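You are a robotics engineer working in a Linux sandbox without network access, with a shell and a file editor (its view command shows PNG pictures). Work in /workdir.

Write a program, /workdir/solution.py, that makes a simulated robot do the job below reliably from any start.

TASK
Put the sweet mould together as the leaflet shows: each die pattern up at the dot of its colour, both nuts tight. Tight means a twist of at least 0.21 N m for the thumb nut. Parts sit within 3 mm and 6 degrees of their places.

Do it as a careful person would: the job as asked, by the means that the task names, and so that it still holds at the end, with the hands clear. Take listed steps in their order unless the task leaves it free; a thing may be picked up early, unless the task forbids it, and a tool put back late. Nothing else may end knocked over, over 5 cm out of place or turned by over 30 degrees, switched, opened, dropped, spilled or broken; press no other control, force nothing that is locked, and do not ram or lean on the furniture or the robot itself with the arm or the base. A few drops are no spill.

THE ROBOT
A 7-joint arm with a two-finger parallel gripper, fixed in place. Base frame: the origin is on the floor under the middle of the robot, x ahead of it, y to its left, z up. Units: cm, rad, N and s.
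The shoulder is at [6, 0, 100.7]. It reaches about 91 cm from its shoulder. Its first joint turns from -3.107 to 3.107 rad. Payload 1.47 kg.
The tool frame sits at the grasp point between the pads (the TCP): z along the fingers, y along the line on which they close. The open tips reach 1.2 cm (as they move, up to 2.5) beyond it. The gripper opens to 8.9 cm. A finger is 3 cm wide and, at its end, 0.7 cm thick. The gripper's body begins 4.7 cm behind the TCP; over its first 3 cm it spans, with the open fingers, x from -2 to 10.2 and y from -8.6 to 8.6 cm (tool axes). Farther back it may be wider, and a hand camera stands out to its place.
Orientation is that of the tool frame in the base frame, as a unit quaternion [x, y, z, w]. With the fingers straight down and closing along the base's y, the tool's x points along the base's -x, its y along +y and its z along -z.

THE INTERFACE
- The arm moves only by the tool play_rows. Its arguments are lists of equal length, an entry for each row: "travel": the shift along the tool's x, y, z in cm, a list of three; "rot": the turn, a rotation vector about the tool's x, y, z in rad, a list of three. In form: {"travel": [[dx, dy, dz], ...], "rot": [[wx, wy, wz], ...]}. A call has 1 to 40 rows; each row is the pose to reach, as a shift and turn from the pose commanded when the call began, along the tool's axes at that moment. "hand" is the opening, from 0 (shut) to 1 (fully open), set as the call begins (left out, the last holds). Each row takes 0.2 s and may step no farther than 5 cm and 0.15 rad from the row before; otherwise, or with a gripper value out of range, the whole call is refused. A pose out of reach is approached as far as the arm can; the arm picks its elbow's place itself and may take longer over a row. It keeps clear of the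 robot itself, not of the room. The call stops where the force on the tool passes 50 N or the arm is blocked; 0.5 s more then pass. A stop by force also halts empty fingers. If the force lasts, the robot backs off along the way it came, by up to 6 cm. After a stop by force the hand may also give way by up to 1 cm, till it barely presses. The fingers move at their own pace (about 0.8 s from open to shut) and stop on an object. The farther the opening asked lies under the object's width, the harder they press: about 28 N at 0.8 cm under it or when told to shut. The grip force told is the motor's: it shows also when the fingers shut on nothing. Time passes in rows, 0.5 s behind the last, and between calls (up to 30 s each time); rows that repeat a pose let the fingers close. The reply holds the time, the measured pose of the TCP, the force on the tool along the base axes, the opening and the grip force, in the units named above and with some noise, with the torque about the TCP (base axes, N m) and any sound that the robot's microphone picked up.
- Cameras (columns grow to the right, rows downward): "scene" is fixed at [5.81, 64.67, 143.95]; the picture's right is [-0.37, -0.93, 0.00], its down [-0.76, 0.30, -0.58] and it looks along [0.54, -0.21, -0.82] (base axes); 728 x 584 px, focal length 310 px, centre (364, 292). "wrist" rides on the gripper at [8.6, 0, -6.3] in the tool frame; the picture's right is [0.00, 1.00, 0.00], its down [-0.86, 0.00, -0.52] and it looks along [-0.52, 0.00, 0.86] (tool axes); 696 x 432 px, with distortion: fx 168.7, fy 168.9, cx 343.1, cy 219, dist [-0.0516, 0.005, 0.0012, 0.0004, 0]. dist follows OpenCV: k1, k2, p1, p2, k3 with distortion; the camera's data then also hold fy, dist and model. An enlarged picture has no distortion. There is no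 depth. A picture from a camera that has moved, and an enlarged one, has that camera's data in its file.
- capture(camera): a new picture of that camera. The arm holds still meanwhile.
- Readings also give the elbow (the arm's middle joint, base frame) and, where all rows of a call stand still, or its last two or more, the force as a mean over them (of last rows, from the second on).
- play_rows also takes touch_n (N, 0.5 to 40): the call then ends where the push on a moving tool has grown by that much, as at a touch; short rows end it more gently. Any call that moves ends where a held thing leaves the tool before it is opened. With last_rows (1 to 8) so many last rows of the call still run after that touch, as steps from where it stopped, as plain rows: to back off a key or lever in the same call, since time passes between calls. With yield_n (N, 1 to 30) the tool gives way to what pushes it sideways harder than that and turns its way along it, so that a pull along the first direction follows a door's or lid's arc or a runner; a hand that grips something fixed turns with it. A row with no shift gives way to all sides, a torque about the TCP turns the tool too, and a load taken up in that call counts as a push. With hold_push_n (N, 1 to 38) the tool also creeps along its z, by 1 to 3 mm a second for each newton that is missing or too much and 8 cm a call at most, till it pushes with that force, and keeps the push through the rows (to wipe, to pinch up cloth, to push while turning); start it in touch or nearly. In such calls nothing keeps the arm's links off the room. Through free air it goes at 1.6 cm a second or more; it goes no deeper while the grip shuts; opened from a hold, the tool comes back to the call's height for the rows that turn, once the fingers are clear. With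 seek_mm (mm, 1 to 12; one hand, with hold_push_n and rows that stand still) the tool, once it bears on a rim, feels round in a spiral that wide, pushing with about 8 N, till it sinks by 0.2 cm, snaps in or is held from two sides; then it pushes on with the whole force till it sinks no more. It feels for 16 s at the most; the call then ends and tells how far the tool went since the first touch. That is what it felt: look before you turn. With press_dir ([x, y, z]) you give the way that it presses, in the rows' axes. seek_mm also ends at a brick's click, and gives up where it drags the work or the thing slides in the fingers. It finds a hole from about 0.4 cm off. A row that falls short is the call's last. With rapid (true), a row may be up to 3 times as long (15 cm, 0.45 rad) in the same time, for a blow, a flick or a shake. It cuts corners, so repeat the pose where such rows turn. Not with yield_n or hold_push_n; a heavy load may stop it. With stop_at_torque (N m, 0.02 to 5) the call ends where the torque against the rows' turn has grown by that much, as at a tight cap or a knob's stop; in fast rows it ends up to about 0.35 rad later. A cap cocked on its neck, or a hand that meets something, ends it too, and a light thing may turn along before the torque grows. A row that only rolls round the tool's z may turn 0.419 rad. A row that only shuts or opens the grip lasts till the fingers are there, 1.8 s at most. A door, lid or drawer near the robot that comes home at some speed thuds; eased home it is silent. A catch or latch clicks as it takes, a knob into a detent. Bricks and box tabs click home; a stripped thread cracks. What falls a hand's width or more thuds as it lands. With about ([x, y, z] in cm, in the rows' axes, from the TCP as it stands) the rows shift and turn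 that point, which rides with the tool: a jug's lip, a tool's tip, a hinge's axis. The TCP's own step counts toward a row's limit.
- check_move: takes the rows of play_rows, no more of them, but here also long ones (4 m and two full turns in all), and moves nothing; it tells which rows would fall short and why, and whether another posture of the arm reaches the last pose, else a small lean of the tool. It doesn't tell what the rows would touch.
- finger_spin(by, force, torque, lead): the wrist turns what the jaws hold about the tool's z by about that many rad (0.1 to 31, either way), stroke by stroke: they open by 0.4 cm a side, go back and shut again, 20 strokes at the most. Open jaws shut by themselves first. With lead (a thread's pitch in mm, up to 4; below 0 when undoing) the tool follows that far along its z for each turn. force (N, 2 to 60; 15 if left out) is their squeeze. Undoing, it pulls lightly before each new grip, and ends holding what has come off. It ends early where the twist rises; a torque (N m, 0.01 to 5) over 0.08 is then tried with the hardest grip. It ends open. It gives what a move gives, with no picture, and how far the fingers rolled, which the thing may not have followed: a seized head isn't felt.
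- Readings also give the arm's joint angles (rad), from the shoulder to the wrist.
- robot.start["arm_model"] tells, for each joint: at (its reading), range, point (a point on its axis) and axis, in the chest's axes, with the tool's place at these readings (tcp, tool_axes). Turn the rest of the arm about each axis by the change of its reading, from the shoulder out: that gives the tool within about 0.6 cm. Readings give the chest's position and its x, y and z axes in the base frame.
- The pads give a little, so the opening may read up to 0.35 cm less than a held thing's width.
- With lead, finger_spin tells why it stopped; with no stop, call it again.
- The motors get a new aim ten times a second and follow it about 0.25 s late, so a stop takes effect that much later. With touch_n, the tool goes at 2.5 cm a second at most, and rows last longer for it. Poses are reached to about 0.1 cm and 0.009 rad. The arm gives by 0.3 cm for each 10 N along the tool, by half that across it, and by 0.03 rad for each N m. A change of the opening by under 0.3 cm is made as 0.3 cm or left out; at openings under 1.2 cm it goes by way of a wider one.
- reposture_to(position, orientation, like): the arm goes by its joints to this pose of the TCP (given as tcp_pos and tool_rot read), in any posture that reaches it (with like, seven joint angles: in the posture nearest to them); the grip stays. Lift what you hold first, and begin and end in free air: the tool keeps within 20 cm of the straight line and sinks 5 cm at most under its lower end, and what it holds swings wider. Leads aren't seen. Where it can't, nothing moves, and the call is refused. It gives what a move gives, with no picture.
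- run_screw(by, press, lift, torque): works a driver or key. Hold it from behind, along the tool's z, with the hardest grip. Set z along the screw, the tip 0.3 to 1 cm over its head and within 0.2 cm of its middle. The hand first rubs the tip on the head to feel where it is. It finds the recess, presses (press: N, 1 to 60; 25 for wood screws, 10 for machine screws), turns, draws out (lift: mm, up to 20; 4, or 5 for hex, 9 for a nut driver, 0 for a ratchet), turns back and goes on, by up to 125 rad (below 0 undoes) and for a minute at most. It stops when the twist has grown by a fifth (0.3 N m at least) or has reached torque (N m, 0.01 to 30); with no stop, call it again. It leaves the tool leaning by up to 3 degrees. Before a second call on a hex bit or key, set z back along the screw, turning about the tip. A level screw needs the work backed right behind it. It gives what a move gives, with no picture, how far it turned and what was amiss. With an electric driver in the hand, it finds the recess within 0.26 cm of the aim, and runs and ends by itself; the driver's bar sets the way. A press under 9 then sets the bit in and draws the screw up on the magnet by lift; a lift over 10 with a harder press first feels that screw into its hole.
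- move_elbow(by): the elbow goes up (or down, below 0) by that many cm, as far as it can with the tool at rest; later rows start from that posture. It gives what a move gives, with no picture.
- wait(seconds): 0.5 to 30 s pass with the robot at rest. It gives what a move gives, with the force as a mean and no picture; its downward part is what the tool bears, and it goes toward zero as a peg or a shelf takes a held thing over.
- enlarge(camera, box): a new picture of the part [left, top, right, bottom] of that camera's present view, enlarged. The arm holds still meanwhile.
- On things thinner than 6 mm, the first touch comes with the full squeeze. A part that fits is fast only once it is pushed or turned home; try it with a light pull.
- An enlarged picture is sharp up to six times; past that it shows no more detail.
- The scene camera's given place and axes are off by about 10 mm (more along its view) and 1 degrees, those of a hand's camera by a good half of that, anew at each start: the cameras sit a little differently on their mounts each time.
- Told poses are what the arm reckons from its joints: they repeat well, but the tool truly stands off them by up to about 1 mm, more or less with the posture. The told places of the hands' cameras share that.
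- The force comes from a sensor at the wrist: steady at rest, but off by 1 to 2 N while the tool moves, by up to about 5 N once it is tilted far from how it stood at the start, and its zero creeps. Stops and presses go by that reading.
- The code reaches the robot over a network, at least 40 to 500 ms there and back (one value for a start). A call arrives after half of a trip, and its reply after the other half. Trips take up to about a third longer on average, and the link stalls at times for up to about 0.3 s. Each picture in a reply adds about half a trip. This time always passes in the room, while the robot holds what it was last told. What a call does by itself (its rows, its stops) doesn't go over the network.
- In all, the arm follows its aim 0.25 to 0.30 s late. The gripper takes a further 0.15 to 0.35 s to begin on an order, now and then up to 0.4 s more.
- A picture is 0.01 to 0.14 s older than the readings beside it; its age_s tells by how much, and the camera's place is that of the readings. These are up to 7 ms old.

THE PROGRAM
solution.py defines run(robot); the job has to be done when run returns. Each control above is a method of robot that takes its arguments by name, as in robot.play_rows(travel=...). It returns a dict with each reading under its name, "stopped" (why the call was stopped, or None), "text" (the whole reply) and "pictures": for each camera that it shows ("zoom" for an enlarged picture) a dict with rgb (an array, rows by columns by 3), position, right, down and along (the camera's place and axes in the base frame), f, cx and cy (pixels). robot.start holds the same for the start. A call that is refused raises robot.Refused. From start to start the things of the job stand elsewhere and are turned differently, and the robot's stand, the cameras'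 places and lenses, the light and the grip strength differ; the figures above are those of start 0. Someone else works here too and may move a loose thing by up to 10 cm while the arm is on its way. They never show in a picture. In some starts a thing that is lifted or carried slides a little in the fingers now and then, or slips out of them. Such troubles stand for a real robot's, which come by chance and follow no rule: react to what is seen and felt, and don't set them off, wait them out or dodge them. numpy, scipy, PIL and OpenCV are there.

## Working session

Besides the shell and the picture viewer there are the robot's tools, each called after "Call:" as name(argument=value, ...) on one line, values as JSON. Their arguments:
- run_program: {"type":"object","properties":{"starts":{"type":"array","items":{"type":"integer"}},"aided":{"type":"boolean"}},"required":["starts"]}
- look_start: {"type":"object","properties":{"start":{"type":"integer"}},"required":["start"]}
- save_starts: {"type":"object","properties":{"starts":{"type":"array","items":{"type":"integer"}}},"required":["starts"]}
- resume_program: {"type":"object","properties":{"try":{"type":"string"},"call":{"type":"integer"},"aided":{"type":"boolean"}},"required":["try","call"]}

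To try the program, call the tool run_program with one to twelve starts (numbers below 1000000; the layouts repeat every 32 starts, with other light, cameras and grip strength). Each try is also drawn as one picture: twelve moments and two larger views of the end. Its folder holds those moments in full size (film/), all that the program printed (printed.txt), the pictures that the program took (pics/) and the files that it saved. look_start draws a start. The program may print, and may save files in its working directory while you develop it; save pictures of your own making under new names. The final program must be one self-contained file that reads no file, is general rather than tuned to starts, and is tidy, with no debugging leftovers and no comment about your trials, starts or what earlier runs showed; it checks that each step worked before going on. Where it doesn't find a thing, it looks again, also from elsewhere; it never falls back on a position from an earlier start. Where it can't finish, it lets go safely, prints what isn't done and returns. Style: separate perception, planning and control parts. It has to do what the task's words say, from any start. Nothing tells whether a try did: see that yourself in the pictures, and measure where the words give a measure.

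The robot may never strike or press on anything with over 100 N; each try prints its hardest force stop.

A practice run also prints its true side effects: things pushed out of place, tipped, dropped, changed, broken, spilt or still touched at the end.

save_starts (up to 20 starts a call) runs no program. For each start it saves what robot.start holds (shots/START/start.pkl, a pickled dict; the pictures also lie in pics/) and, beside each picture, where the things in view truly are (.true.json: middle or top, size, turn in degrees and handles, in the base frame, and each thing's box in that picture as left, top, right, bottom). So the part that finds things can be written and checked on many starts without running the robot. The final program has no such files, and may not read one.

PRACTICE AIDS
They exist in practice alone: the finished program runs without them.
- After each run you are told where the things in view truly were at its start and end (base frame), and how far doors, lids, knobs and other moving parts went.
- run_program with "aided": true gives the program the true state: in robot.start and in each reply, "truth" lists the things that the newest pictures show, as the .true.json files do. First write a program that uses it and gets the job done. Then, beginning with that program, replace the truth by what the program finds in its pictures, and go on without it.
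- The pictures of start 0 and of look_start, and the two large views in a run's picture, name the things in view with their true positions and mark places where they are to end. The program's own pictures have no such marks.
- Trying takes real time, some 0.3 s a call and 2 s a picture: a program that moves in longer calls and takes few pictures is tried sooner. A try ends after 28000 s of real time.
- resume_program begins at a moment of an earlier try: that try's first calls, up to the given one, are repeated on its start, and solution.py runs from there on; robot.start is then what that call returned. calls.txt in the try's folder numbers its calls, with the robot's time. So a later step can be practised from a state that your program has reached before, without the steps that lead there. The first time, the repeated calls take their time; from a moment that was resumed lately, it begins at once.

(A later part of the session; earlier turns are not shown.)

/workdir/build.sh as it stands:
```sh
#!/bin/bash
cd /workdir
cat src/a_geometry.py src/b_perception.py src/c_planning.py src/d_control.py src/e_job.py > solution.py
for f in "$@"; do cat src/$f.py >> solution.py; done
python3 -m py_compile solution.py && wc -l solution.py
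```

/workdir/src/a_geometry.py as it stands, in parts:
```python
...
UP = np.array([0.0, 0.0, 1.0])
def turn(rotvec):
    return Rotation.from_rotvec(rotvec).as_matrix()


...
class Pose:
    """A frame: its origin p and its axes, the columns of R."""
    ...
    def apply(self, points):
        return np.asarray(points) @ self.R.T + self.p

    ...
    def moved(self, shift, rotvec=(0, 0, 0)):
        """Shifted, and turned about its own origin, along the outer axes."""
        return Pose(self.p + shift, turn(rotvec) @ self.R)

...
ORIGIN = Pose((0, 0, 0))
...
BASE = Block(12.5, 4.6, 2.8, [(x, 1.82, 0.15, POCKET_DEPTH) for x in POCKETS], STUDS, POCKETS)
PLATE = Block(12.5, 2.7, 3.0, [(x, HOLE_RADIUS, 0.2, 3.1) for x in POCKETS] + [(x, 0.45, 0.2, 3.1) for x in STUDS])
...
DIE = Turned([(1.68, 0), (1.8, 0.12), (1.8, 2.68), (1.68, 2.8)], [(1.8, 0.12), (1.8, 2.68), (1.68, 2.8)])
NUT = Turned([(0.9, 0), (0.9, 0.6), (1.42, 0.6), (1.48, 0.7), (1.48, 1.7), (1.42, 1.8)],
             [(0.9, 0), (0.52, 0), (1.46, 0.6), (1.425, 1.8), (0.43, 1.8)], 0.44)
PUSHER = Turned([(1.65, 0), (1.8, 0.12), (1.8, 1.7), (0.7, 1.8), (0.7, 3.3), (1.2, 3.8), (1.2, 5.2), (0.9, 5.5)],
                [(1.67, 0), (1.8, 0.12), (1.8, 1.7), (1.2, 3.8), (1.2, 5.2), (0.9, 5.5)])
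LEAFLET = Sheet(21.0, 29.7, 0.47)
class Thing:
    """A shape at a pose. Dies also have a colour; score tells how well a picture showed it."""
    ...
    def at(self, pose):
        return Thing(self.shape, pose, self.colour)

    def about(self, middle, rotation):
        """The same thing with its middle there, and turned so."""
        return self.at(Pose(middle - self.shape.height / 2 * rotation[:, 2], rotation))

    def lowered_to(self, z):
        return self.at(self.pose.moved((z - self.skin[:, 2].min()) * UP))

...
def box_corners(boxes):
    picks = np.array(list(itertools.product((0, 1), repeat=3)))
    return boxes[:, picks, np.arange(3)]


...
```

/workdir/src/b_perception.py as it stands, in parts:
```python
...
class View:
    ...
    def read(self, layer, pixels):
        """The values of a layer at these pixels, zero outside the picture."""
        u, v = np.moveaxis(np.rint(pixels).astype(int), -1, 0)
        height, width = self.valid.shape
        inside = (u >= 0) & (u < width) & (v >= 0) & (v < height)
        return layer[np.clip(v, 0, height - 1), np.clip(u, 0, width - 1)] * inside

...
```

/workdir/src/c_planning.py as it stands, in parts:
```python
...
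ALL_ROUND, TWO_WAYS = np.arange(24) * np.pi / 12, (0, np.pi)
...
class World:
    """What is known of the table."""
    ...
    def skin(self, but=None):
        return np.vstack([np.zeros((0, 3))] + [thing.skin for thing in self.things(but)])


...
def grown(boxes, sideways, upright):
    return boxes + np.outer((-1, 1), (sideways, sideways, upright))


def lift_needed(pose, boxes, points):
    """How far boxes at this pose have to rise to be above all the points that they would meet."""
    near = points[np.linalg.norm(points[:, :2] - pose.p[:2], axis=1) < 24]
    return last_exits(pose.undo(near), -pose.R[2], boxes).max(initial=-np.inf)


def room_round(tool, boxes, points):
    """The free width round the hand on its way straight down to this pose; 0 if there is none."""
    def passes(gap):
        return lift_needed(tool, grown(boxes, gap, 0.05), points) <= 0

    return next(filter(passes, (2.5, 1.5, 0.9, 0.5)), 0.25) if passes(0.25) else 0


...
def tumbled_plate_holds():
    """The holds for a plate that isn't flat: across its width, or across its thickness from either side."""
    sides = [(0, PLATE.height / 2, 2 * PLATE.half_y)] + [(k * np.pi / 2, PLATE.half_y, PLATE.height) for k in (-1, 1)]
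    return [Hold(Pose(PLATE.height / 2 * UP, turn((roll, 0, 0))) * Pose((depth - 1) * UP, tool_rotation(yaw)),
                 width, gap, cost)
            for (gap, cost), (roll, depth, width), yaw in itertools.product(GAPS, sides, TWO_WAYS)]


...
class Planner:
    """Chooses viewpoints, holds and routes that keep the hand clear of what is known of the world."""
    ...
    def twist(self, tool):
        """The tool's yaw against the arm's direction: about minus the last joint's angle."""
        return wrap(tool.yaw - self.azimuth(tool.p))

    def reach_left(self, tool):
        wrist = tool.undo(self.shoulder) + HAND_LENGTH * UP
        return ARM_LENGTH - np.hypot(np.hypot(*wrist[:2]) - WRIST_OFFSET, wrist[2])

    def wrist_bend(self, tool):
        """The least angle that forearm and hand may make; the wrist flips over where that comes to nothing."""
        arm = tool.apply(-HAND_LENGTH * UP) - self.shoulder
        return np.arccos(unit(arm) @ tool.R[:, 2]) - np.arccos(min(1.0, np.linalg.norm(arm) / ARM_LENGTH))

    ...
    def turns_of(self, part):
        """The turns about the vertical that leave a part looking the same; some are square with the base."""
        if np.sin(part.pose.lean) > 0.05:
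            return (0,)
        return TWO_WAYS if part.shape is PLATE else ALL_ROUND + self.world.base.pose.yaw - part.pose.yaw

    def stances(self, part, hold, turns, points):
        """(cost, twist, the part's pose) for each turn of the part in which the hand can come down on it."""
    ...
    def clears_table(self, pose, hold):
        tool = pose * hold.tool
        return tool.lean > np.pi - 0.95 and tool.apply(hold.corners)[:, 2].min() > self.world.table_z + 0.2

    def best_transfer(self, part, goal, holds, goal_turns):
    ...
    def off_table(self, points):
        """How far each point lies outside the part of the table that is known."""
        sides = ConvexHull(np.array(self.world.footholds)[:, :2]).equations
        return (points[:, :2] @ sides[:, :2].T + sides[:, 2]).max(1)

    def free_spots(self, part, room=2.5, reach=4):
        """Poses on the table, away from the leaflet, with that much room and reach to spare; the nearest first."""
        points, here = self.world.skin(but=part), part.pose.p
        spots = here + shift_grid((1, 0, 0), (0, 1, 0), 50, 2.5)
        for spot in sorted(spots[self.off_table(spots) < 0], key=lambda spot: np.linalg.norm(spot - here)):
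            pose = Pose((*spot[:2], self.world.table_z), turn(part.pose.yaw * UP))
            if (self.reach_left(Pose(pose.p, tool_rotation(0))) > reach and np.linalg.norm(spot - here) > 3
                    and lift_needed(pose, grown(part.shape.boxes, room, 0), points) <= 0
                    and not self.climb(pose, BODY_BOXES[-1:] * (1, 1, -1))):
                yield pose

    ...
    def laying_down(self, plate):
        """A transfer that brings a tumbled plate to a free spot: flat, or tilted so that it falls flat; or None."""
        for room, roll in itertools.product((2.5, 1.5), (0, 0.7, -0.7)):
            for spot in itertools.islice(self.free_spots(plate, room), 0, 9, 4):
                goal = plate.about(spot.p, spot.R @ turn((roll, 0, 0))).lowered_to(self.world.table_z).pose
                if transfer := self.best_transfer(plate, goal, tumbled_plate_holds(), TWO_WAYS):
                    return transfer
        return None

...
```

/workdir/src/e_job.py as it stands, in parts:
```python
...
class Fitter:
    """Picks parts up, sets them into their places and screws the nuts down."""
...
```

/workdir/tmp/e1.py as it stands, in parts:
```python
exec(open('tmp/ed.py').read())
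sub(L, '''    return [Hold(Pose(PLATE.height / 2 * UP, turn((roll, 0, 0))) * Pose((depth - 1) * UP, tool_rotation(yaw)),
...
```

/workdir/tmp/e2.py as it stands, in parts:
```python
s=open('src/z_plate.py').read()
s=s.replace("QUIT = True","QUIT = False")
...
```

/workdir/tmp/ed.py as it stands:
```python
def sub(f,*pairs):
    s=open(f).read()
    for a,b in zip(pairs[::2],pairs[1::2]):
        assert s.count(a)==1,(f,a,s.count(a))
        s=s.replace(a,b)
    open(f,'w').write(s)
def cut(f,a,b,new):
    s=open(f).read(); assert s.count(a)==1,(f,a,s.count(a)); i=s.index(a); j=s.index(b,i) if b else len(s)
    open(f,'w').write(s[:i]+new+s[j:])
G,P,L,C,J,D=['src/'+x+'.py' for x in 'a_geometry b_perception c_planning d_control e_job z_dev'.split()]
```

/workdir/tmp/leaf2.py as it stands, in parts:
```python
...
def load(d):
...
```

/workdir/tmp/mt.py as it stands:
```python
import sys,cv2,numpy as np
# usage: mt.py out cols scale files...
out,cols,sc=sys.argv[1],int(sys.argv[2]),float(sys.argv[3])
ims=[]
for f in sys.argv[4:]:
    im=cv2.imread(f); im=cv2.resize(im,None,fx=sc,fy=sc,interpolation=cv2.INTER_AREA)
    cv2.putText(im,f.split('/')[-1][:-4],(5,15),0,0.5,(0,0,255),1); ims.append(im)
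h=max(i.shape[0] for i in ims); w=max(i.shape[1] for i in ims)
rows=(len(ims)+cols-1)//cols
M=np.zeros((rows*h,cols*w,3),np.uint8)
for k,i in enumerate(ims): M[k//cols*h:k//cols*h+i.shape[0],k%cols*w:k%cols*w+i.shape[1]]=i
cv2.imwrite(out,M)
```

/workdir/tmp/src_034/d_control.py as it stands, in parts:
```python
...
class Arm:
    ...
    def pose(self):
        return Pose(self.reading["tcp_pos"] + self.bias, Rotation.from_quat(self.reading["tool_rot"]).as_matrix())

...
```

```bash
cd /workdir && grep -nE "MISHAP|survey t|left the" runs/034_start204/log.txt | head -8 | cut -c1-200; head -3 runs/034_start204/calls.txt | cut -c1-200; awk 'NR>135 && NR<175' runs/034_start204/calls.txt | cut -c1-100
```

```text
29:survey t 42.2
171:  play ['play', 'follow'] t 283.6 [55.141 14.523 85.536] F [-0.2, -0.3, 0.0] Tz 0.0 w 0.0 g 15.5 q7 -1.587 stopped in row 10: the held thing left the tool; the commanded pose is []
172:install MISHAP the arm was stopped: stopped in row 10: the held thing left the tool; the commanded pose is now the measured one
177:survey t 289.6
193:install MISHAP it can't be found
198:survey t 345.1
214:install MISHAP it can't be found
219:survey t 400.6
1 3.3 s play_rows
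2 6.8 s play_rows
3 7.1 s enlarge
136 247.6 s enlarge
137 249.5 s play_rows
138 252.6 s play_rows
139 255.4 s play_rows
140 255.7 s enlarge
141 256.1 s enlarge
142 256.5 s enlarge
143 257.0 s enlarge
144 263.1 s play_rows
145 263.4 s enlarge
146 265.4 s play_rows
147 268.4 s play_rows
148 268.7 s enlarge
149 270.7 s play_rows
150 273.2 s play_rows
151 275.4 s play_rows
152 275.7 s enlarge
153 280.6 s play_rows
154 283.6 s play_rows
155 285.3 s play_rows
156 289.6 s play_rows
157 289.8 s enlarge
158 290.3 s enlarge
159 290.8 s enlarge
160 291.2 s enlarge
161 294.4 s play_rows
162 294.7 s enlarge
163 295.1 s enlarge
164 295.5 s enlarge
165 295.9 s enlarge
166 302.9 s play_rows
167 303.3 s enlarge
168 303.8 s enlarge
169 304.2 s enlarge
170 304.6 s enlarge
171 310.0 s play_rows
172 310.2 s enlarge
173 310.6 s enlarge
174 311.1 s enlarge
```

```bash
cd /workdir && cat > src/z_resume.py <<'EOF'
# ---- dev only: resume with the dies fitted ----
class Quit(Exception): pass
class Resumed:
    def __init__(s, r):
        s.r = r; c = r.capture(camera='wrist'); s.start = dict(r.start); s.start['pictures'] = c['pictures']
        s.start.setdefault('arm_model', {'point': [None, [6, 0, 0]]})
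    def __getattr__(s, k): return getattr(s.r, k)
_install = Fitter.install
def install(self, wanted):
    if wanted.shape is DIE: self.world.fitted.append(wanted); return wanted
    r = _install(self, wanted)
    if wanted.shape is PLATE: print('plate fitted'); raise Quit
    return r
Fitter.install = install
_run2 = run
def run(robot):
    with suppress(Quit): _run2(Resumed(robot))
EOF
./build.sh z_dev z_resume
```

```text
1942 solution.py
```

Call:
resume_program(try="034_start204", call=156, aided=true)

```text
start 204: the program ran to its end; ended at 1308 s after 519 calls; force stops 0; side effects: none; picture: runs/037_start204/film.png
truly, at the start (base frame, cm): pink die middle [47.8, 54.6, 75.4], turned 158.0 degrees; green die middle [60.2, 46.9, 75.4], turned 136.0 degrees; yellow die middle [61.9, 36.8, 75.4], turned -32.0 degrees; mould plate middle [48.2, 12.3, 75.5], turned 104.0 degrees; wooden pusher middle [65.2, -17.8, 76.8], turned 69.0 degrees; wooden pusher middle [49.1, -10.5, 76.8], turned -34.0 degrees; wooden pusher middle [72.7, 18.3, 76.8], turned -148.0 degrees; thumb nut middle [59.3, -3.0, 74.9], turned -33.0 degrees; thumb nut middle [56.5, -15.5, 74.9], turned 114.0 degrees
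truly, at the end (base frame, cm): pink die middle [61.2, 22.1, 77.0], turned 128.0 degrees; green die middle [61.2, 16.6, 77.0], turned 106.0 degrees; yellow die middle [61.2, 11.1, 77.0], turned -47.0 degrees; mould plate middle [49.9, 13.2, 76.7], turned 93.0 degrees; wooden pusher middle [65.2, -17.8, 76.8], turned 69.0 degrees; wooden pusher middle [49.1, -10.5, 76.8], turned -34.0 degrees; wooden pusher middle [72.7, 18.3, 76.8], turned -148.0 degrees; thumb nut middle [59.3, -3.0, 74.9], turned -33.0 degrees; thumb nut middle [56.5, -15.5, 74.9], turned 114.0 degrees
fitting the plate: the hand can't get at it
fitting the plate: the hand can't get at it
fitting the plate: the hand can't get at it
fitting the plate: the hand can't get at it
fitting the plate: the hand can't get at it
fitting the plate: the hand can't get at it
fitting the plate: the hand can't get at it
fitting the plate: the hand can't get at it
fitting the plate: the hand can't get at it
fitting the plate: the hand can't get at it
fitting the plate: the hand can't get at it
fitting the plate: the hand can't get at it
Not done: fitting the plate, and the steps after it.
```

```bash
cd /workdir; grep -vE "^route|  route|settle" runs/037_start204/log.txt | head -40 | cut -c1-260; ls runs/037_start204 | head -30
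```

```text
find_base t 289.6
  find_base cpu 1.5 (array([61.234, 16.647, 73.803]), 0.7959914231884121)
measure_base t 292.2
  see d001_measure_base_base.jpg OK 0.79 [61.239 16.647 75.203] lean 0.000 
  see d002_calibrate_base.jpg OK 0.78 [61.12  16.442 75.424] lean 0.000 
  see d003_calibrate_base.jpg OK 0.67 [61.12  16.442 75.424] lean 0.000 
  see d004_calibrate_base.jpg OK 0.78 [61.12  16.442 75.424] lean 0.000 
  see d005_calibrate_base.jpg OK 0.76 [61.12  16.442 75.424] lean 0.000 
  see d006_calibrate_base.jpg OK 0.76 [61.12  16.442 75.424] lean 0.000 
  see d007_calibrate_base.jpg OK 0.67 [61.12  16.442 75.424] lean 0.000 
  measure_base cpu 3.5 (('pink', 'green', 'yellow'), array([61.12 , 16.442, 74.024]), np.float64(-1.5712621428106253), array([ 0.153,  0.101, -0.209]), array([-0.002,  0.002, -0.007]), array([ 8.615, -0.004, -6.29 ]), (array([78.908, 14.87 , 74.024]), 0.908852
install t 317.9 plate[61.12  16.442 78.324]
survey t 326.8
UNWIND [ 50.046  -0.402 112.024] [0.845, -0.693, -0.632, 2.269, -0.618, 0.972, 0.464] -> [0.012, -0.112, -0.021, 1.724, -0.002, 1.529, 0.003] None
  survey cpu 16.4 thumb nut[59.2 -3. ]:0.98 thumb nut[ 56.4 -15.5]:0.93 pusher[ 65.1 -17.9]:0.77 pusher[ 49.  -10.5]:0.75 pusher[72.7 18.2]:0.74
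  tumbled plate d008_plate 0.73 (array([  3.376, -11.231,   2.675]), np.float64(91.1279866214536), 'truth-err [-0.01 -0.13 -0.  ] tilt 90')
laying_down t 382.2 plate[49.887 13.072 76.699]
  laying_down cpu 0.5 None
install MISHAP the hand can't get at it
let_go t 382.2
install t 382.2 plate[61.12  16.442 78.324]
survey t 407.0
  survey cpu 17.1 thumb nut[59.2 -3. ]:0.98 thumb nut[ 56.4 -15.5]:0.93 pusher[ 65.1 -17.9]:0.76 pusher[ 49.  -10.5]:0.75 pusher[72.7 18.2]:0.74
  tumbled plate d009_plate 0.78 (array([  3.378, -11.273,   2.678]), np.float64(90.55663093355575), 'truth-err [-0.05 -0.13  0.  ] tilt 90')
laying_down t 456.8 plate[49.845 13.069 76.702]
  laying_down cpu 0.7 None
install MISHAP the hand can't get at it
let_go t 456.8
install t 456.8 plate[61.12  16.442 78.324]
survey t 484.3
  survey cpu 16.4 thumb nut[59.2 -3. ]:0.98 thumb nut[ 56.4 -15.5]:0.93 pusher[ 65.1 -17.9]:0.77 pusher[ 49.  -10.5]:0.74 pusher[72.7 18.2]:0.73
  tumbled plate d010_plate 0.77 (array([  3.376, -11.275,   2.675]), np.float64(90.31580721658334), 'truth-err [-0.06 -0.13 -0.  ] tilt 90')
laying_down t 533.6 plate[49.843 13.072 76.699]
  laying_down cpu 0.8 None
install MISHAP the hand can't get at it
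let_go t 533.6
install t 533.6 plate[61.12  16.442 78.324]
survey t 561.2
  survey cpu 19.3 thumb nut[59.2 -3. ]:0.98 thumb nut[ 56.4 -15.6]:0.92 pusher[ 65.1 -17.9]:0.77 pusher[72.6 18.2]:0.75 pusher[ 49.  -10.5]:0.74
  tumbled plate d011_plate 0.77 (array([  3.384, -11.273,   2.672]), np.float64(90.6452156078884), 'truth-err [-0.05 -0.14 -0.  ] tilt 90')
calls.txt
d001_measure_base_base.jpg
d002_calibrate_base.jpg
d003_calibrate_base.jpg
d004_calibrate_base.jpg
d005_calibrate_base.jpg
d006_calibrate_base.jpg
d007_calibrate_base.jpg
d008_plate.jpg
d008_plate.pkl
d009_plate.jpg
d009_plate.pkl
d010_plate.jpg
d010_plate.pkl
d011_plate.jpg
d011_plate.pkl
d012_plate.jpg
d012_plate.pkl
d013_plate.jpg
d013_plate.pkl
d014_plate.jpg
d014_plate.pkl
d015_plate.jpg
d015_plate.pkl
d016_plate.jpg
d016_plate.pkl
d017_plate.jpg
d017_plate.pkl
d018_plate.jpg
d018_plate.pkl
```

```bash
cd /workdir && cat > tmp/lay.py <<'EOF'
import pickle, sys, time
src = ''.join(open(f'src/{f}.py').read() for f in ('a_geometry','b_perception','c_planning','d_control','e_job'))
exec(src)
np.set_printoptions(precision=2, suppress=True, linewidth=200)
SH = {'die': DIE, 'plate': PLATE, 'thumb nut': NUT, 'pusher': PUSHER, 'base': BASE, 'leaflet': LEAFLET}
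d = pickle.load(open('runs/037_start204/d009_plate.pkl','rb'))
things = [Thing(SH[n], Pose(p,R), c) for n,p,R,c in d['others']]
w = World(); w.base, w.leaflet = things[0], things[1]; w.table_z = w.base.pose.p[2]
w.fitted = [t for t in things[2:] if t.shape is DIE]; w.loose = [t for t in things[2:] if t.shape is not DIE]
w.footholds = list(w.base.pose.apply(box_corners(BASE.boxes)[0, ::2])) + list(w.leaflet.pose.apply([(-15, 0, 0), (15, 0, 0)])) + [t.pose.p for t in w.loose]
if len(sys.argv) > 1: w.footholds += [np.array(p) for p in [(47.8,54.6,74),(60.2,46.9,74),(61.9,36.8,74),(48.2,12.3,74)]]
plate = Thing(PLATE, ORIGIN).about(np.array([49.845,13.069,76.702]), turn(np.radians(93)*UP) @ turn((np.pi/2,0,0)))
w.loose.append(plate)
pl = Planner(w, np.array([6,0,100.7]))
for room in (2.5,1.5,0.8): print(room, [s.p[:2] for s in itertools.islice(pl.free_spots(plate, room), 0, 9, 4)])
pts = w.skin(but=plate)
for h in tumbled_plate_holds():
    print(h.width, h.opening, 'lean %.2f'%(np.pi-(plate.pose*h.tool).lean), pl.clears_table(plate.pose,h), len(pl.stances(plate,h,pl.turns_of(plate),pts)), [pl.clears_table(plate.about(plate.middle, turn(plate.pose.yaw*UP) @ turn((r,0,0))).lowered_to(w.table_z).pose, h) for r in (0,.7,-.7)])
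t = pl.laying_down(plate); print(t and (t.goal.p, t.goal.lean))
EOF
python3 tmp/lay.py; python3 tmp/lay.py full | grep -vE "^[35]\."
```

```text
2.5 []
1.5 [array([70.85,  0.49]), array([70.85, -9.51])]
0.8 [array([70.85,  2.99]), array([70.85, -4.51]), array([70.85, -9.51])]
5.4 6.800000000000001 lean 1.57 False 0 [np.True_, np.False_, np.False_]
5.4 6.800000000000001 lean 1.57 False 0 [np.True_, np.False_, np.False_]
3.0 4.4 lean 0.00 True 1 [np.False_, np.True_, np.False_]
3.0 4.4 lean 0.00 True 1 [np.False_, np.True_, np.False_]
3.0 4.4 lean 3.14 False 0 [np.False_, np.False_, np.True_]
3.0 4.4 lean 3.14 False 0 [np.False_, np.False_, np.True_]
5.4 6.1000000000000005 lean 1.57 False 0 [np.True_, np.True_, np.True_]
5.4 6.1000000000000005 lean 1.57 False 0 [np.True_, np.True_, np.True_]
3.0 3.7 lean 0.00 True 1 [np.False_, np.True_, np.False_]
3.0 3.7 lean 0.00 True 1 [np.False_, np.True_, np.False_]
3.0 3.7 lean 3.14 False 0 [np.False_, np.False_, np.True_]
3.0 3.7 lean 3.14 False 0 [np.False_, np.False_, np.True_]
None
2.5 [array([50.85, 10.49]), array([48.35, 22.99]), array([48.35, 32.99])]
1.5 [array([50.85, 10.49]), array([50.85, 17.99]), array([48.35, 22.99])]
0.8 [array([50.85, 10.49]), array([50.85, 17.99]), array([48.35, 22.99])]
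None
```

```bash
cd /workdir && cat >> tmp/lay.py <<'EOF'
h = tumbled_plate_holds()[2]
for spot in itertools.islice(pl.free_spots(plate, 2.5), 0, 9, 4):
  for roll in (0.7, 0.9):
    goal = plate.about(spot.p, spot.R @ turn((roll,0,0))).lowered_to(w.table_z)
    print(spot.p, roll, pl.clears_table(goal.pose, h))
    for a in TWO_WAYS:
        tool = goal.about(goal.middle, turn(a*UP) @ goal.pose.R).pose * h.tool
        print('   tw %.2f reach %.1f bend %.2f room %s' % (pl.twist(tool), pl.reach_left(tool), pl.wrist_bend(tool), room_round(tool, h.boxes, pts)), tool.R[:,2])
EOF
python3 tmp/lay.py full | tail -18
```

```text
[50.85 10.49 74.02] 0.7 True
   tw 1.38 reach 42.1 bend -0.60 room 2.5 [ 0.76  0.04 -0.64]
   tw -1.74 reach 2.6 bend 2.35 room 0 [-0.76 -0.04 -0.64]
[50.85 10.49 74.02] 0.9 True
   tw 1.39 reach 41.1 bend -0.23 room 2.5 [ 0.62  0.03 -0.78]
   tw -1.74 reach 7.5 bend 1.98 room 0 [-0.62 -0.03 -0.78]
[48.35 22.99 74.02] 0.7 True
   tw 1.10 reach 39.2 bend -0.24 room 2.5 [ 0.76  0.04 -0.64]
   tw -1.99 reach 1.9 bend 2.31 room 0 [-0.76 -0.04 -0.64]
[48.35 22.99 74.02] 0.9 True
   tw 1.11 reach 37.7 bend -0.01 room 2.5 [ 0.62  0.03 -0.78]
   tw -2.00 reach 6.6 bend 2.04 room 0.9 [-0.62 -0.03 -0.78]
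[48.35 32.99 74.02] 0.7 True
   tw 0.93 reach 32.4 bend 0.06 room 2.5 [ 0.76  0.04 -0.64]
   tw -2.15 reach -1.9 bend 2.26 room 1.5 [-0.76 -0.04 -0.64]
[48.35 32.99 74.02] 0.9 True
   tw 0.94 reach 30.9 bend 0.22 room 2.5 [ 0.62  0.03 -0.78]
   tw -2.16 reach 2.5 bend 2.14 room 1.5 [-0.62 -0.03 -0.78]
```

```bash
cd /workdir && cat > tmp/e3.py <<'EOF'
exec(open('tmp/ed.py').read())
sub(L, '''        for room, roll in itertools.product((2.5, 1.5), (0, 0.7, -0.7)):
            for spot in itertools.islice(self.free_spots(plate, room), 0, 9, 4):
                goal = plate.about(spot.p, spot.R @ turn((roll, 0, 0))).lowered_to(self.world.table_z).pose
                if transfer := self.best_transfer(plate, goal, tumbled_plate_holds(), TWO_WAYS):
                    return transfer
        return None''',
'''        for room, swing in itertools.product((2.5, 1.5, 0.8), (0, 0.5, -0.5, 1.0, -1.0, 1.5)):
            spots = itertools.islice(self.free_spots(plate.at(plate.pose.moved(0, swing * UP)), room), 0, 25, 4)
            for spot, roll in itertools.product(spots, (0, 0.9, -0.9)):
                goal = plate.about(spot.p, spot.R @ turn((roll, 0, 0))).lowered_to(self.world.table_z).pose
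                if transfer := self.best_transfer(plate, goal, tumbled_plate_holds(), TWO_WAYS):
                    return transfer
        return None''')
s=open('tmp/lay.py').read()
s=s[:s.index("for room in (2.5,1.5,0.8)")]+'''
t0=time.time(); t = pl.laying_down(plate); print(t and (t.goal.p, t.goal.lean, t.goal.yaw, pl.twist(t.goal*t.grasp), pl.wrist_bend(t.goal*t.grasp), pl.reach_left(t.goal*t.grasp)), time.time()-t0)
'''
open('tmp/lay.py','w').write(s)
EOF
python3 tmp/e3.py; python3 tmp/lay.py; python3 tmp/lay.py full
```

```text
(array([ 69.85, -10.13,  76.14]), np.float64(0.9), np.float64(2.1231562043547267), np.float64(-0.852241731749046), np.float64(0.5479928443835739), np.float64(18.321758075150818)) 1.3248887062072754
(array([47.17, 42.93, 76.14]), np.float64(0.9000000000000002), np.float64(1.6231562043547263), np.float64(0.8067171267040063), np.float64(0.47386196739845954), np.float64(22.90159895722544)) 0.2591896057128906
```

```bash
cd /workdir && cat > tmp/e4.py <<'EOF'
exec(open('tmp/ed.py').read())
sub(L, '''                    and lift_needed(pose, grown(part.shape.boxes, room, 0), points) <= 0
''','''                    and self.off_table(pose.apply(box_corners(part.shape.boxes)[0])).max() < 5
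                    and lift_needed(pose, grown(part.shape.boxes, room, 0), points) <= 0
''')
EOF
python3 tmp/e4.py; python3 tmp/lay.py; python3 tmp/lay.py full; ./build.sh z_dev z_resume
```

```text
None 1.8748722076416016
(array([47.17, 42.93, 76.14]), np.float64(0.9000000000000002), np.float64(1.6231562043547263), np.float64(0.8067171267040063), np.float64(0.47386196739845954), np.float64(22.90159895722544)) 0.2580265998840332
1944 solution.py
```

```bash
cd /workdir && sed -i 's|    if wanted.shape is DIE: self.world.fitted.append(wanted); return wanted|    if wanted.shape is DIE: self.world.fitted.append(wanted); self.world.footholds += [np.array(p) for p in [(47.8,54.6,74),(60.2,46.9,74),(61.9,36.8,74),(48.2,12.3,74)]]; return wanted|' src/z_resume.py && echo "ATTEMPTS = 3" >> src/z_resume.py && ./build.sh z_dev z_resume
```

```text
1945 solution.py
```

Call:
resume_program(try="034_start204", call=156, aided=true)

```text
start 204: the program ran to its end; ended at 653 s after 170 calls; force stops 0; side effects: none; picture: runs/038_start204/film.png
truly, at the start (base frame, cm): pink die middle [47.8, 54.6, 75.4], turned 158.0 degrees; green die middle [60.2, 46.9, 75.4], turned 136.0 degrees; yellow die middle [61.9, 36.8, 75.4], turned -32.0 degrees; mould plate middle [48.2, 12.3, 75.5], turned 104.0 degrees; wooden pusher middle [65.2, -17.8, 76.8], turned 69.0 degrees; wooden pusher middle [49.1, -10.5, 76.8], turned -34.0 degrees; wooden pusher middle [72.7, 18.3, 76.8], turned -148.0 degrees; thumb nut middle [59.3, -3.0, 74.9], turned -33.0 degrees; thumb nut middle [56.5, -15.5, 74.9], turned 114.0 degrees
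truly, at the end (base frame, cm): pink die middle [61.2, 22.1, 77.0], turned 128.0 degrees; green die middle [61.2, 16.6, 77.0], turned 106.0 degrees; yellow die middle [61.2, 11.1, 77.0], turned -47.0 degrees; mould plate middle [61.2, 16.5, 78.3], turned -90.0 degrees; wooden pusher middle [65.2, -17.8, 76.8], turned 69.0 degrees; wooden pusher middle [49.1, -10.5, 76.8], turned -34.0 degrees; wooden pusher middle [72.7, 18.3, 76.8], turned -148.0 degrees; thumb nut middle [59.3, -3.0, 74.9], turned -33.0 degrees; thumb nut middle [56.5, -15.5, 74.9], turned 114.0 degrees; mould leaflet middle [88.3, 14.2, 87.3], turned -94.0 degrees
fitting the plate: the arm was stopped: stopped in row 4: the held thing left the tool; the commanded pose is now the measured one
plate fitted
```

```bash
cd /workdir && grep -vE "^route|  route|settle|calibrate" runs/038_start204/log.txt | cut -c1-230 | head -70
```

```text
find_base t 289.6
  find_base cpu 1.8 (array([61.235, 16.647, 73.802]), 0.7969476109216359)
measure_base t 292.2
  see d001_measure_base_base.jpg OK 0.79 [61.24  16.647 75.202] lean 0.000 
  measure_base cpu 4.8 (('pink', 'green', 'yellow'), array([61.117, 16.448, 74.017]), np.float64(-1.5715377832632358), array([ 0.15 ,  0.096, -0.196]), array([-0.002,  0.002, -0.007]), array([ 8.613, -0.007, -6.286]), (array([78.8
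install t 318.7 plate[61.117 16.448 78.317]
survey t 328.4
UNWIND [ 50.022  -0.388 112.016] [0.833, -0.684, -0.621, 2.269, -0.607, 0.969, 0.454] -> [-0.023, -0.113, 0.012, 1.726, 0.002, 1.529, 0.0] None
  survey cpu 20.4 thumb nut[59.2 -3. ]:0.98 thumb nut[ 56.4 -15.5]:0.92 pusher[ 49.  -10.5]:0.77 pusher[ 65.1 -17.9]:0.76 pusher[72.7 18.2]:0.75
  tumbled plate d008_plate 0.77 (array([  3.369, -11.249,   2.683]), np.float64(90.78038615893703), 'truth-err [-0.03 -0.11 -0.  ] tilt 90')
laying_down t 388.1 plate[49.866 13.087 76.7  ]
  laying_down cpu 0.3 lean 1.58 -> 0.90 at [-24.148 -13.445   2.115] w 3.0 open 4.4 toollean 0.01 0.67 twists -1.80 0.85
turn_up t 388.1 plate[49.866 13.087 76.7  ]
  play ['play', 'feel_down'] t 429.5 [49.837 13.134 80.037] F [-0.1, 0.1, 0.1] Tz -0.01 w 4.36 g 0.0 q7 2.026  []
  play ['play', 'set_opening'] t 431.6 [49.827 13.124 80.047] F [0.1, -0.2, 0.5] Tz -0.05 w 3.0 g 27.8 q7 2.026  []
  play ['play', 'follow'] t 439.9 [47.337 13.584 81.717] F [0.3, 0.3, 0.1] Tz -0.01 w 0.0 g 18.9 q7 1.765 stopped in row 4: the held thing left the tool; the commanded pose is  []
turn_up MISHAP the arm was stopped: stopped in row 4: the held thing left the tool; the commanded pose is now the measured one
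install MISHAP the arm was stopped: stopped in row 4: the held thing left the tool; the commanded pose is now the measured one
let_go t 439.9
install t 439.9 plate[61.117 16.448 78.317]
survey t 446.4
  survey cpu 21.5 thumb nut[59.2 -3. ]:0.98 thumb nut[ 56.4 -15.5]:0.92 pusher[ 65.1 -17.9]:0.75 pusher[72.7 18.2]:0.74 pusher[ 49.  -10.5]:0.74
  tumbled plate d009_plate 0.62 (array([  3.312, -10.918,   2.557]), np.float64(90.82770616692054), 'truth-err [-0.   -0.06 -0.13] tilt 90')
laying_down t 500.1 plate[50.197 13.144 76.574]
  laying_down cpu 0.2 lean 1.59 -> 0.90 at [-24.213 -13.114   2.115] w 3.0 open 4.4 toollean 0.02 0.67 twists -1.78 0.87
turn_up t 500.1 plate[50.197 13.144 76.574]
UNWIND [ 48.167  12.47  112.002] [-0.702, -0.211, 0.864, 1.744, 0.173, 1.52, 1.635] -> [0.272, -0.115, 0.014, 1.73, 0.005, 1.525, 1.775] None
  play ['play', 'feel_down'] t 550.5 [50.197 13.08  79.862] F [0.0, 0.1, 0.1] Tz -0.01 w 4.36 g 0.1 q7 1.768  []
  play ['play', 'set_opening'] t 552.5 [50.197 13.09  79.892] F [-0.5, 0.0, 0.3] Tz -0.05 w 2.96 g 28.0 q7 1.768  []
  play ['play', 'feel_down'] t 576.6 [47.057 40.49  79.532] F [-0.3, 0.3, 0.0] Tz -0.09 w 2.96 g 27.8 q7 0.457 stopped in row 13: the force on the tool changed by as much as was ask []
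  play ['play', 'set_opening'] t 578.2 [47.047 40.49  79.522] F [-0.5, 0.6, -0.2] Tz -0.08 w 4.36 g 0.0 q7 0.456  []
survey t 587.5
  survey cpu 5.6 thumb nut[59.2 -3. ]:0.98 thumb nut[ 56.4 -15.5]:0.92 plate[46.9 40.5]:0.92 pusher[ 65.1 -17.9]:0.76 pusher[ 49.  -10.5]:0.74 pusher[72.7 18.2]:0.70
transfer t 599.6 plate[46.884 40.513 75.517]
  transfer cpu 0.6 w 5.4 open 6.8 twists 0.88 1.28 reach 14.9
pick t 599.6 plate[46.884 40.513 75.517]
  see d010_finds_plate.jpg OK 0.93 [46.931 40.499 75.517] lean 0.000 truth-err [-0.07 -0.1   0.02] tilt 0
  play ['play', 'feel_down'] t 617.8 [46.925 40.499 79.937] F [0.1, 0.2, 0.2] Tz -0.02 w 6.84 g 0.1 q7 -0.88  []
  see d011_finds_plate.jpg OK 0.91 [46.932 40.514 75.517] lean 0.000 truth-err [-0.07 -0.09  0.02] tilt 0
  play ['play', 'feel_down'] t 622.7 [46.905 40.549 76.857] F [0.0, 0.4, 0.2] Tz -0.01 w 6.84 g 0.1 q7 -0.878  []
  play ['play', 'set_opening'] t 624.9 [46.955 40.529 76.887] F [0.2, 0.6, 0.1] Tz -0.01 w 5.4 g 27.6 q7 -0.878  []
  see d012_finds_plate.jpg OK 0.85 [46.96  40.462 75.517] lean 0.000 truth-err [-0.04 -0.14  0.02] tilt 0
  pick cpu 0.8 [-0.035  0.008  2.85 ]
set_down t 637.5
line_up t 637.5
  see d013_inhand.jpg OK 0.84 [61.15  16.441 83.713] lean 0.002 truth-err [-0.05 -0.06  0.01] tilt 0
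  inhand change [ 0.    -0.009  0.461] [-0.    -0.     0.002]
  see d014_inhand.jpg OK 0.82 [61.133 16.427 83.367] lean 0.001 truth-err [-0.07 -0.07  0.07] tilt 0
  inhand change [-0.005 -0.006 -0.004] [-0.001 -0.     0.001]
  line_up cpu 0.9 (array([-0.039, -0.008,  3.307]), array([ 0.015, -0.02 ,  5.05 ]))
  play ['play', 'feel_down'] t 649.3 [61.13  16.467 80.134] F [0.0, 0.6, -2.0] Tz -0.01 w 5.4 g 27.7 q7 -1.337 stopped in row 38: the force on the tool changed by as much as was ask []
  play ['play', 'set_opening'] t 651.0 [61.16  16.477 80.154] F [0.0, 0.7, -0.1] Tz -0.02 w 6.84 g 0.1 q7 -1.337  []
  see d015_measure_plate.jpg OK 0.85 [61.206 16.414 78.306] lean 0.000 truth-err [ 0.01 -0.09  0.01] tilt 0
Traceback (most recent call last):
  File "solution.py", line 1867, in run
    try: _run(Spy(robot))
         ~~~~^^^^^^^^^^^^
  File "solution.py", line 1776, in run
    job.assemble()
    ~~~~~~~~~~~~^^
  File "solution.py", line 1759, in assemble
    self.step("fitting the plate", install, Thing(PLATE, self.place(0, BASE.height)))
    ~~~~~~~~~^^^^^^^^^^^^^^^^^^^^^^^^^^^^^^^^^^^^^^^^^^^^^^^^^^^^^^^^^^^^^^^^^^^^^^^^
  File "solution.py", line 1742, in step
    return action(*arguments)
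  File "solution.py", line 1939, in install
    if wanted.shape is PLATE: print('plate fitted'); raise Quit
                                                     ^^^^^^^^^^
<run_path>.Quit
```

View /workdir/runs/038_start204/film.png

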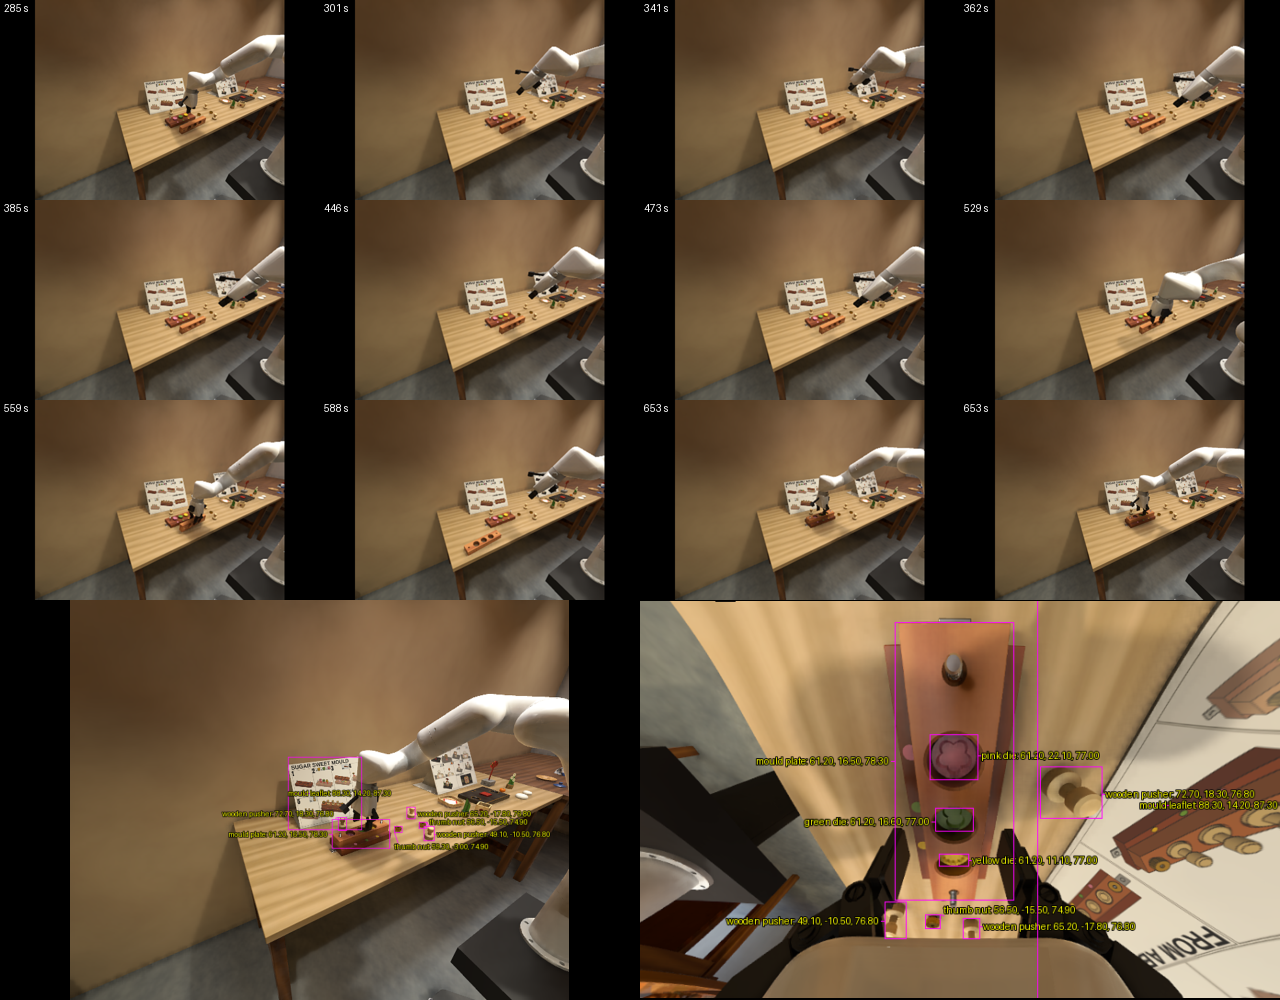

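```bash
cd /workdir && for d in runs/036_start*; do echo == $d; grep -E "finds_plate|measure_plate" $d/log.txt | cut -c1-150 | tail -5; done
```

```text
== runs/036_start225
  see d028_finds_plate.jpg OK 0.90 [29.901 31.487 75.548] lean 0.000 truth-err [ 0.   -0.11  0.05] tilt 0
  see d030_finds_plate.jpg OK 0.95 [27.642 30.339 75.548] lean 0.000 truth-err [-0.06 -0.06  0.05] tilt 180
  see d031_finds_plate.jpg OK 0.93 [27.638 30.335 75.548] lean 0.000 truth-err [-0.06 -0.06  0.05] tilt 180
  see d032_finds_plate.jpg OK 0.88 [27.662 30.341 75.548] lean 0.000 truth-err [-0.04 -0.06  0.05] tilt 180
  see d035_measure_plate.jpg OK 0.88 [38.693 40.709 78.36 ] lean 0.000 truth-err [-0.01 -0.09  0.06] tilt 180
== runs/036_start227
  see d033_finds_plate.jpg OK 0.87 [16.339 41.156 75.51 ] lean 0.000 truth-err [ 0.14 -0.04  0.01] tilt 0
  see d035_finds_plate.jpg OK 0.94 [17.864 40.92  75.51 ] lean 0.000 truth-err [ 0.16 -0.08  0.01] tilt 180
  see d036_finds_plate.jpg OK 0.91 [17.906 40.947 75.51 ] lean 0.000 truth-err [ 0.21 -0.05  0.01] tilt 180
  see d037_finds_plate.jpg OK 0.88 [17.902 40.954 75.51 ] lean 0.000 truth-err [ 0.2  -0.05  0.01] tilt 180
  see d040_measure_plate.jpg OK 0.86 [28.257 51.417 78.354] lean 0.000 truth-err [0.16 0.02 0.05] tilt 180
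== runs/036_start229
  see d028_finds_plate.jpg OK 0.81 [32.47  35.262 75.49 ] lean 0.000 truth-err [-0.03 -0.04 -0.01] tilt 0
  see d030_finds_plate.jpg OK 0.93 [25.255 36.788 75.49 ] lean 0.000 truth-err [-0.05 -0.01 -0.01] tilt 180
  see d031_finds_plate.jpg OK 0.92 [25.258 36.77  75.49 ] lean 0.000 truth-err [-0.04 -0.03 -0.01] tilt 180
  see d032_finds_plate.jpg OK 0.87 [25.241 36.751 75.49 ] lean 0.000 truth-err [-0.06 -0.05 -0.01] tilt 180
  see d035_measure_plate.jpg OK 0.86 [38.615 47.851 78.304] lean 0.000 truth-err [-0.09 -0.05  0.  ] tilt 180
== runs/036_start231
  see d028_finds_plate.jpg OK 0.88 [27.816 30.489 75.433] lean 0.000 truth-err [-0.08 -0.01 -0.07] tilt 0
  see d030_finds_plate.jpg OK 0.93 [31.123 27.758 75.433] lean 0.000 truth-err [-0.08 -0.04 -0.07] tilt 180
  see d031_finds_plate.jpg OK 0.92 [31.131 27.732 75.433] lean 0.000 truth-err [-0.07 -0.07 -0.07] tilt 180
  see d032_finds_plate.jpg OK 0.87 [31.121 27.737 75.433] lean 0.000 truth-err [-0.08 -0.06 -0.07] tilt 180
  see d035_measure_plate.jpg OK 0.83 [42.139 37.246 78.219] lean 0.000 truth-err [-0.06 -0.05 -0.08] tilt 180
== runs/036_start234
  see d037_finds_plate.jpg OK 0.88 [29.223 32.538 75.466] lean 0.000 truth-err [ 0.02 -0.16 -0.03] tilt 0
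  see d039_finds_plate.jpg OK 0.94 [25.543 33.401 75.466] lean 0.000 truth-err [-0.06 -0.1  -0.03] tilt 180
  see d040_finds_plate.jpg OK 0.92 [25.591 33.388 75.466] lean 0.000 truth-err [-0.01 -0.11 -0.03] tilt 180
  see d041_finds_plate.jpg OK 0.88 [25.633 33.49  75.466] lean 0.000 truth-err [ 0.03 -0.11 -0.03] tilt 180
  see d044_measure_plate.jpg OK 0.85 [35.119 44.265 78.238] lean 0.000 
== runs/036_start236
  see d032_finds_plate.jpg OK 0.84 [48.127 12.219 75.451] lean 0.000 truth-err [-0.07 -0.08 -0.05] tilt 0
  see d034_finds_plate.jpg OK 0.93 [47.882 13.448 75.451] lean 0.000 truth-err [-0.02 -0.15 -0.05] tilt 180
  see d035_finds_plate.jpg OK 0.92 [47.871 13.441 75.451] lean 0.000 truth-err [-0.03 -0.16 -0.05] tilt 180
  see d036_finds_plate.jpg OK 0.88 [47.819 13.43  75.451] lean 0.000 truth-err [-0.08 -0.17 -0.05] tilt 180
  see d039_measure_plate.jpg OK 0.88 [61.205 16.363 78.239] lean 0.000 
```

```bash
cd /workdir && R=runs/036_start225; S=runs/036_start229; python3 tmp/mt.py tmp/flip.png 2 1.0 $R/d027_finds_plate.jpg $R/d031_finds_plate.jpg $S/d027_finds_plate.jpg $S/d031_finds_plate.jpg; ls $R | grep plate
```

```text
d026_finds_plate.jpg
d027_finds_plate.jpg
d028_finds_plate.jpg
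d030_finds_plate.jpg
d031_finds_plate.jpg
d032_finds_plate.jpg
d035_measure_plate.jpg
```

View /workdir/tmp/flip.png

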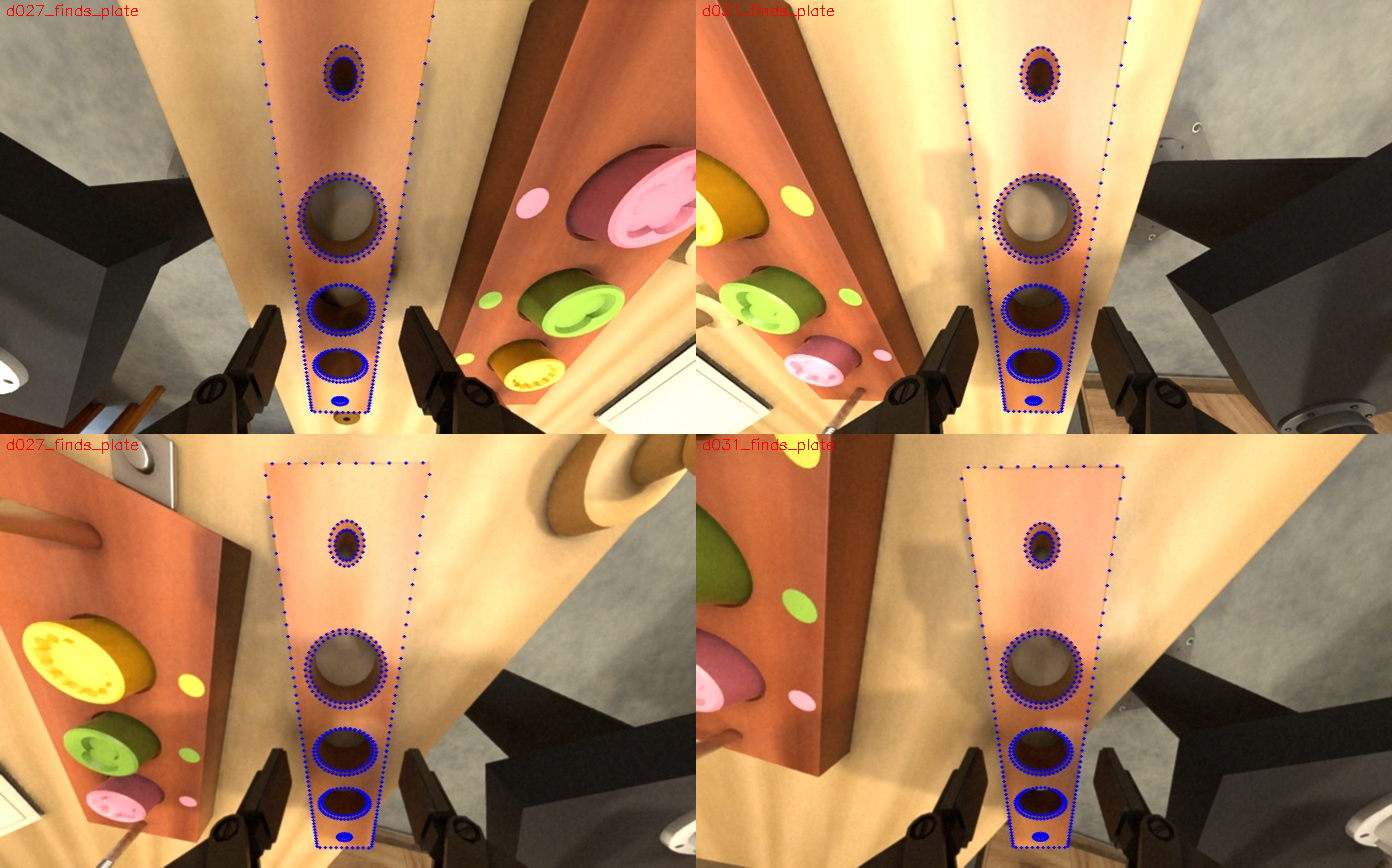

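```bash
cd /workdir && rm -rf tmp/src_038 && cp -r src tmp/src_038 && ./build.sh z_dev z_drop
```

```text
1946 solution.py
```

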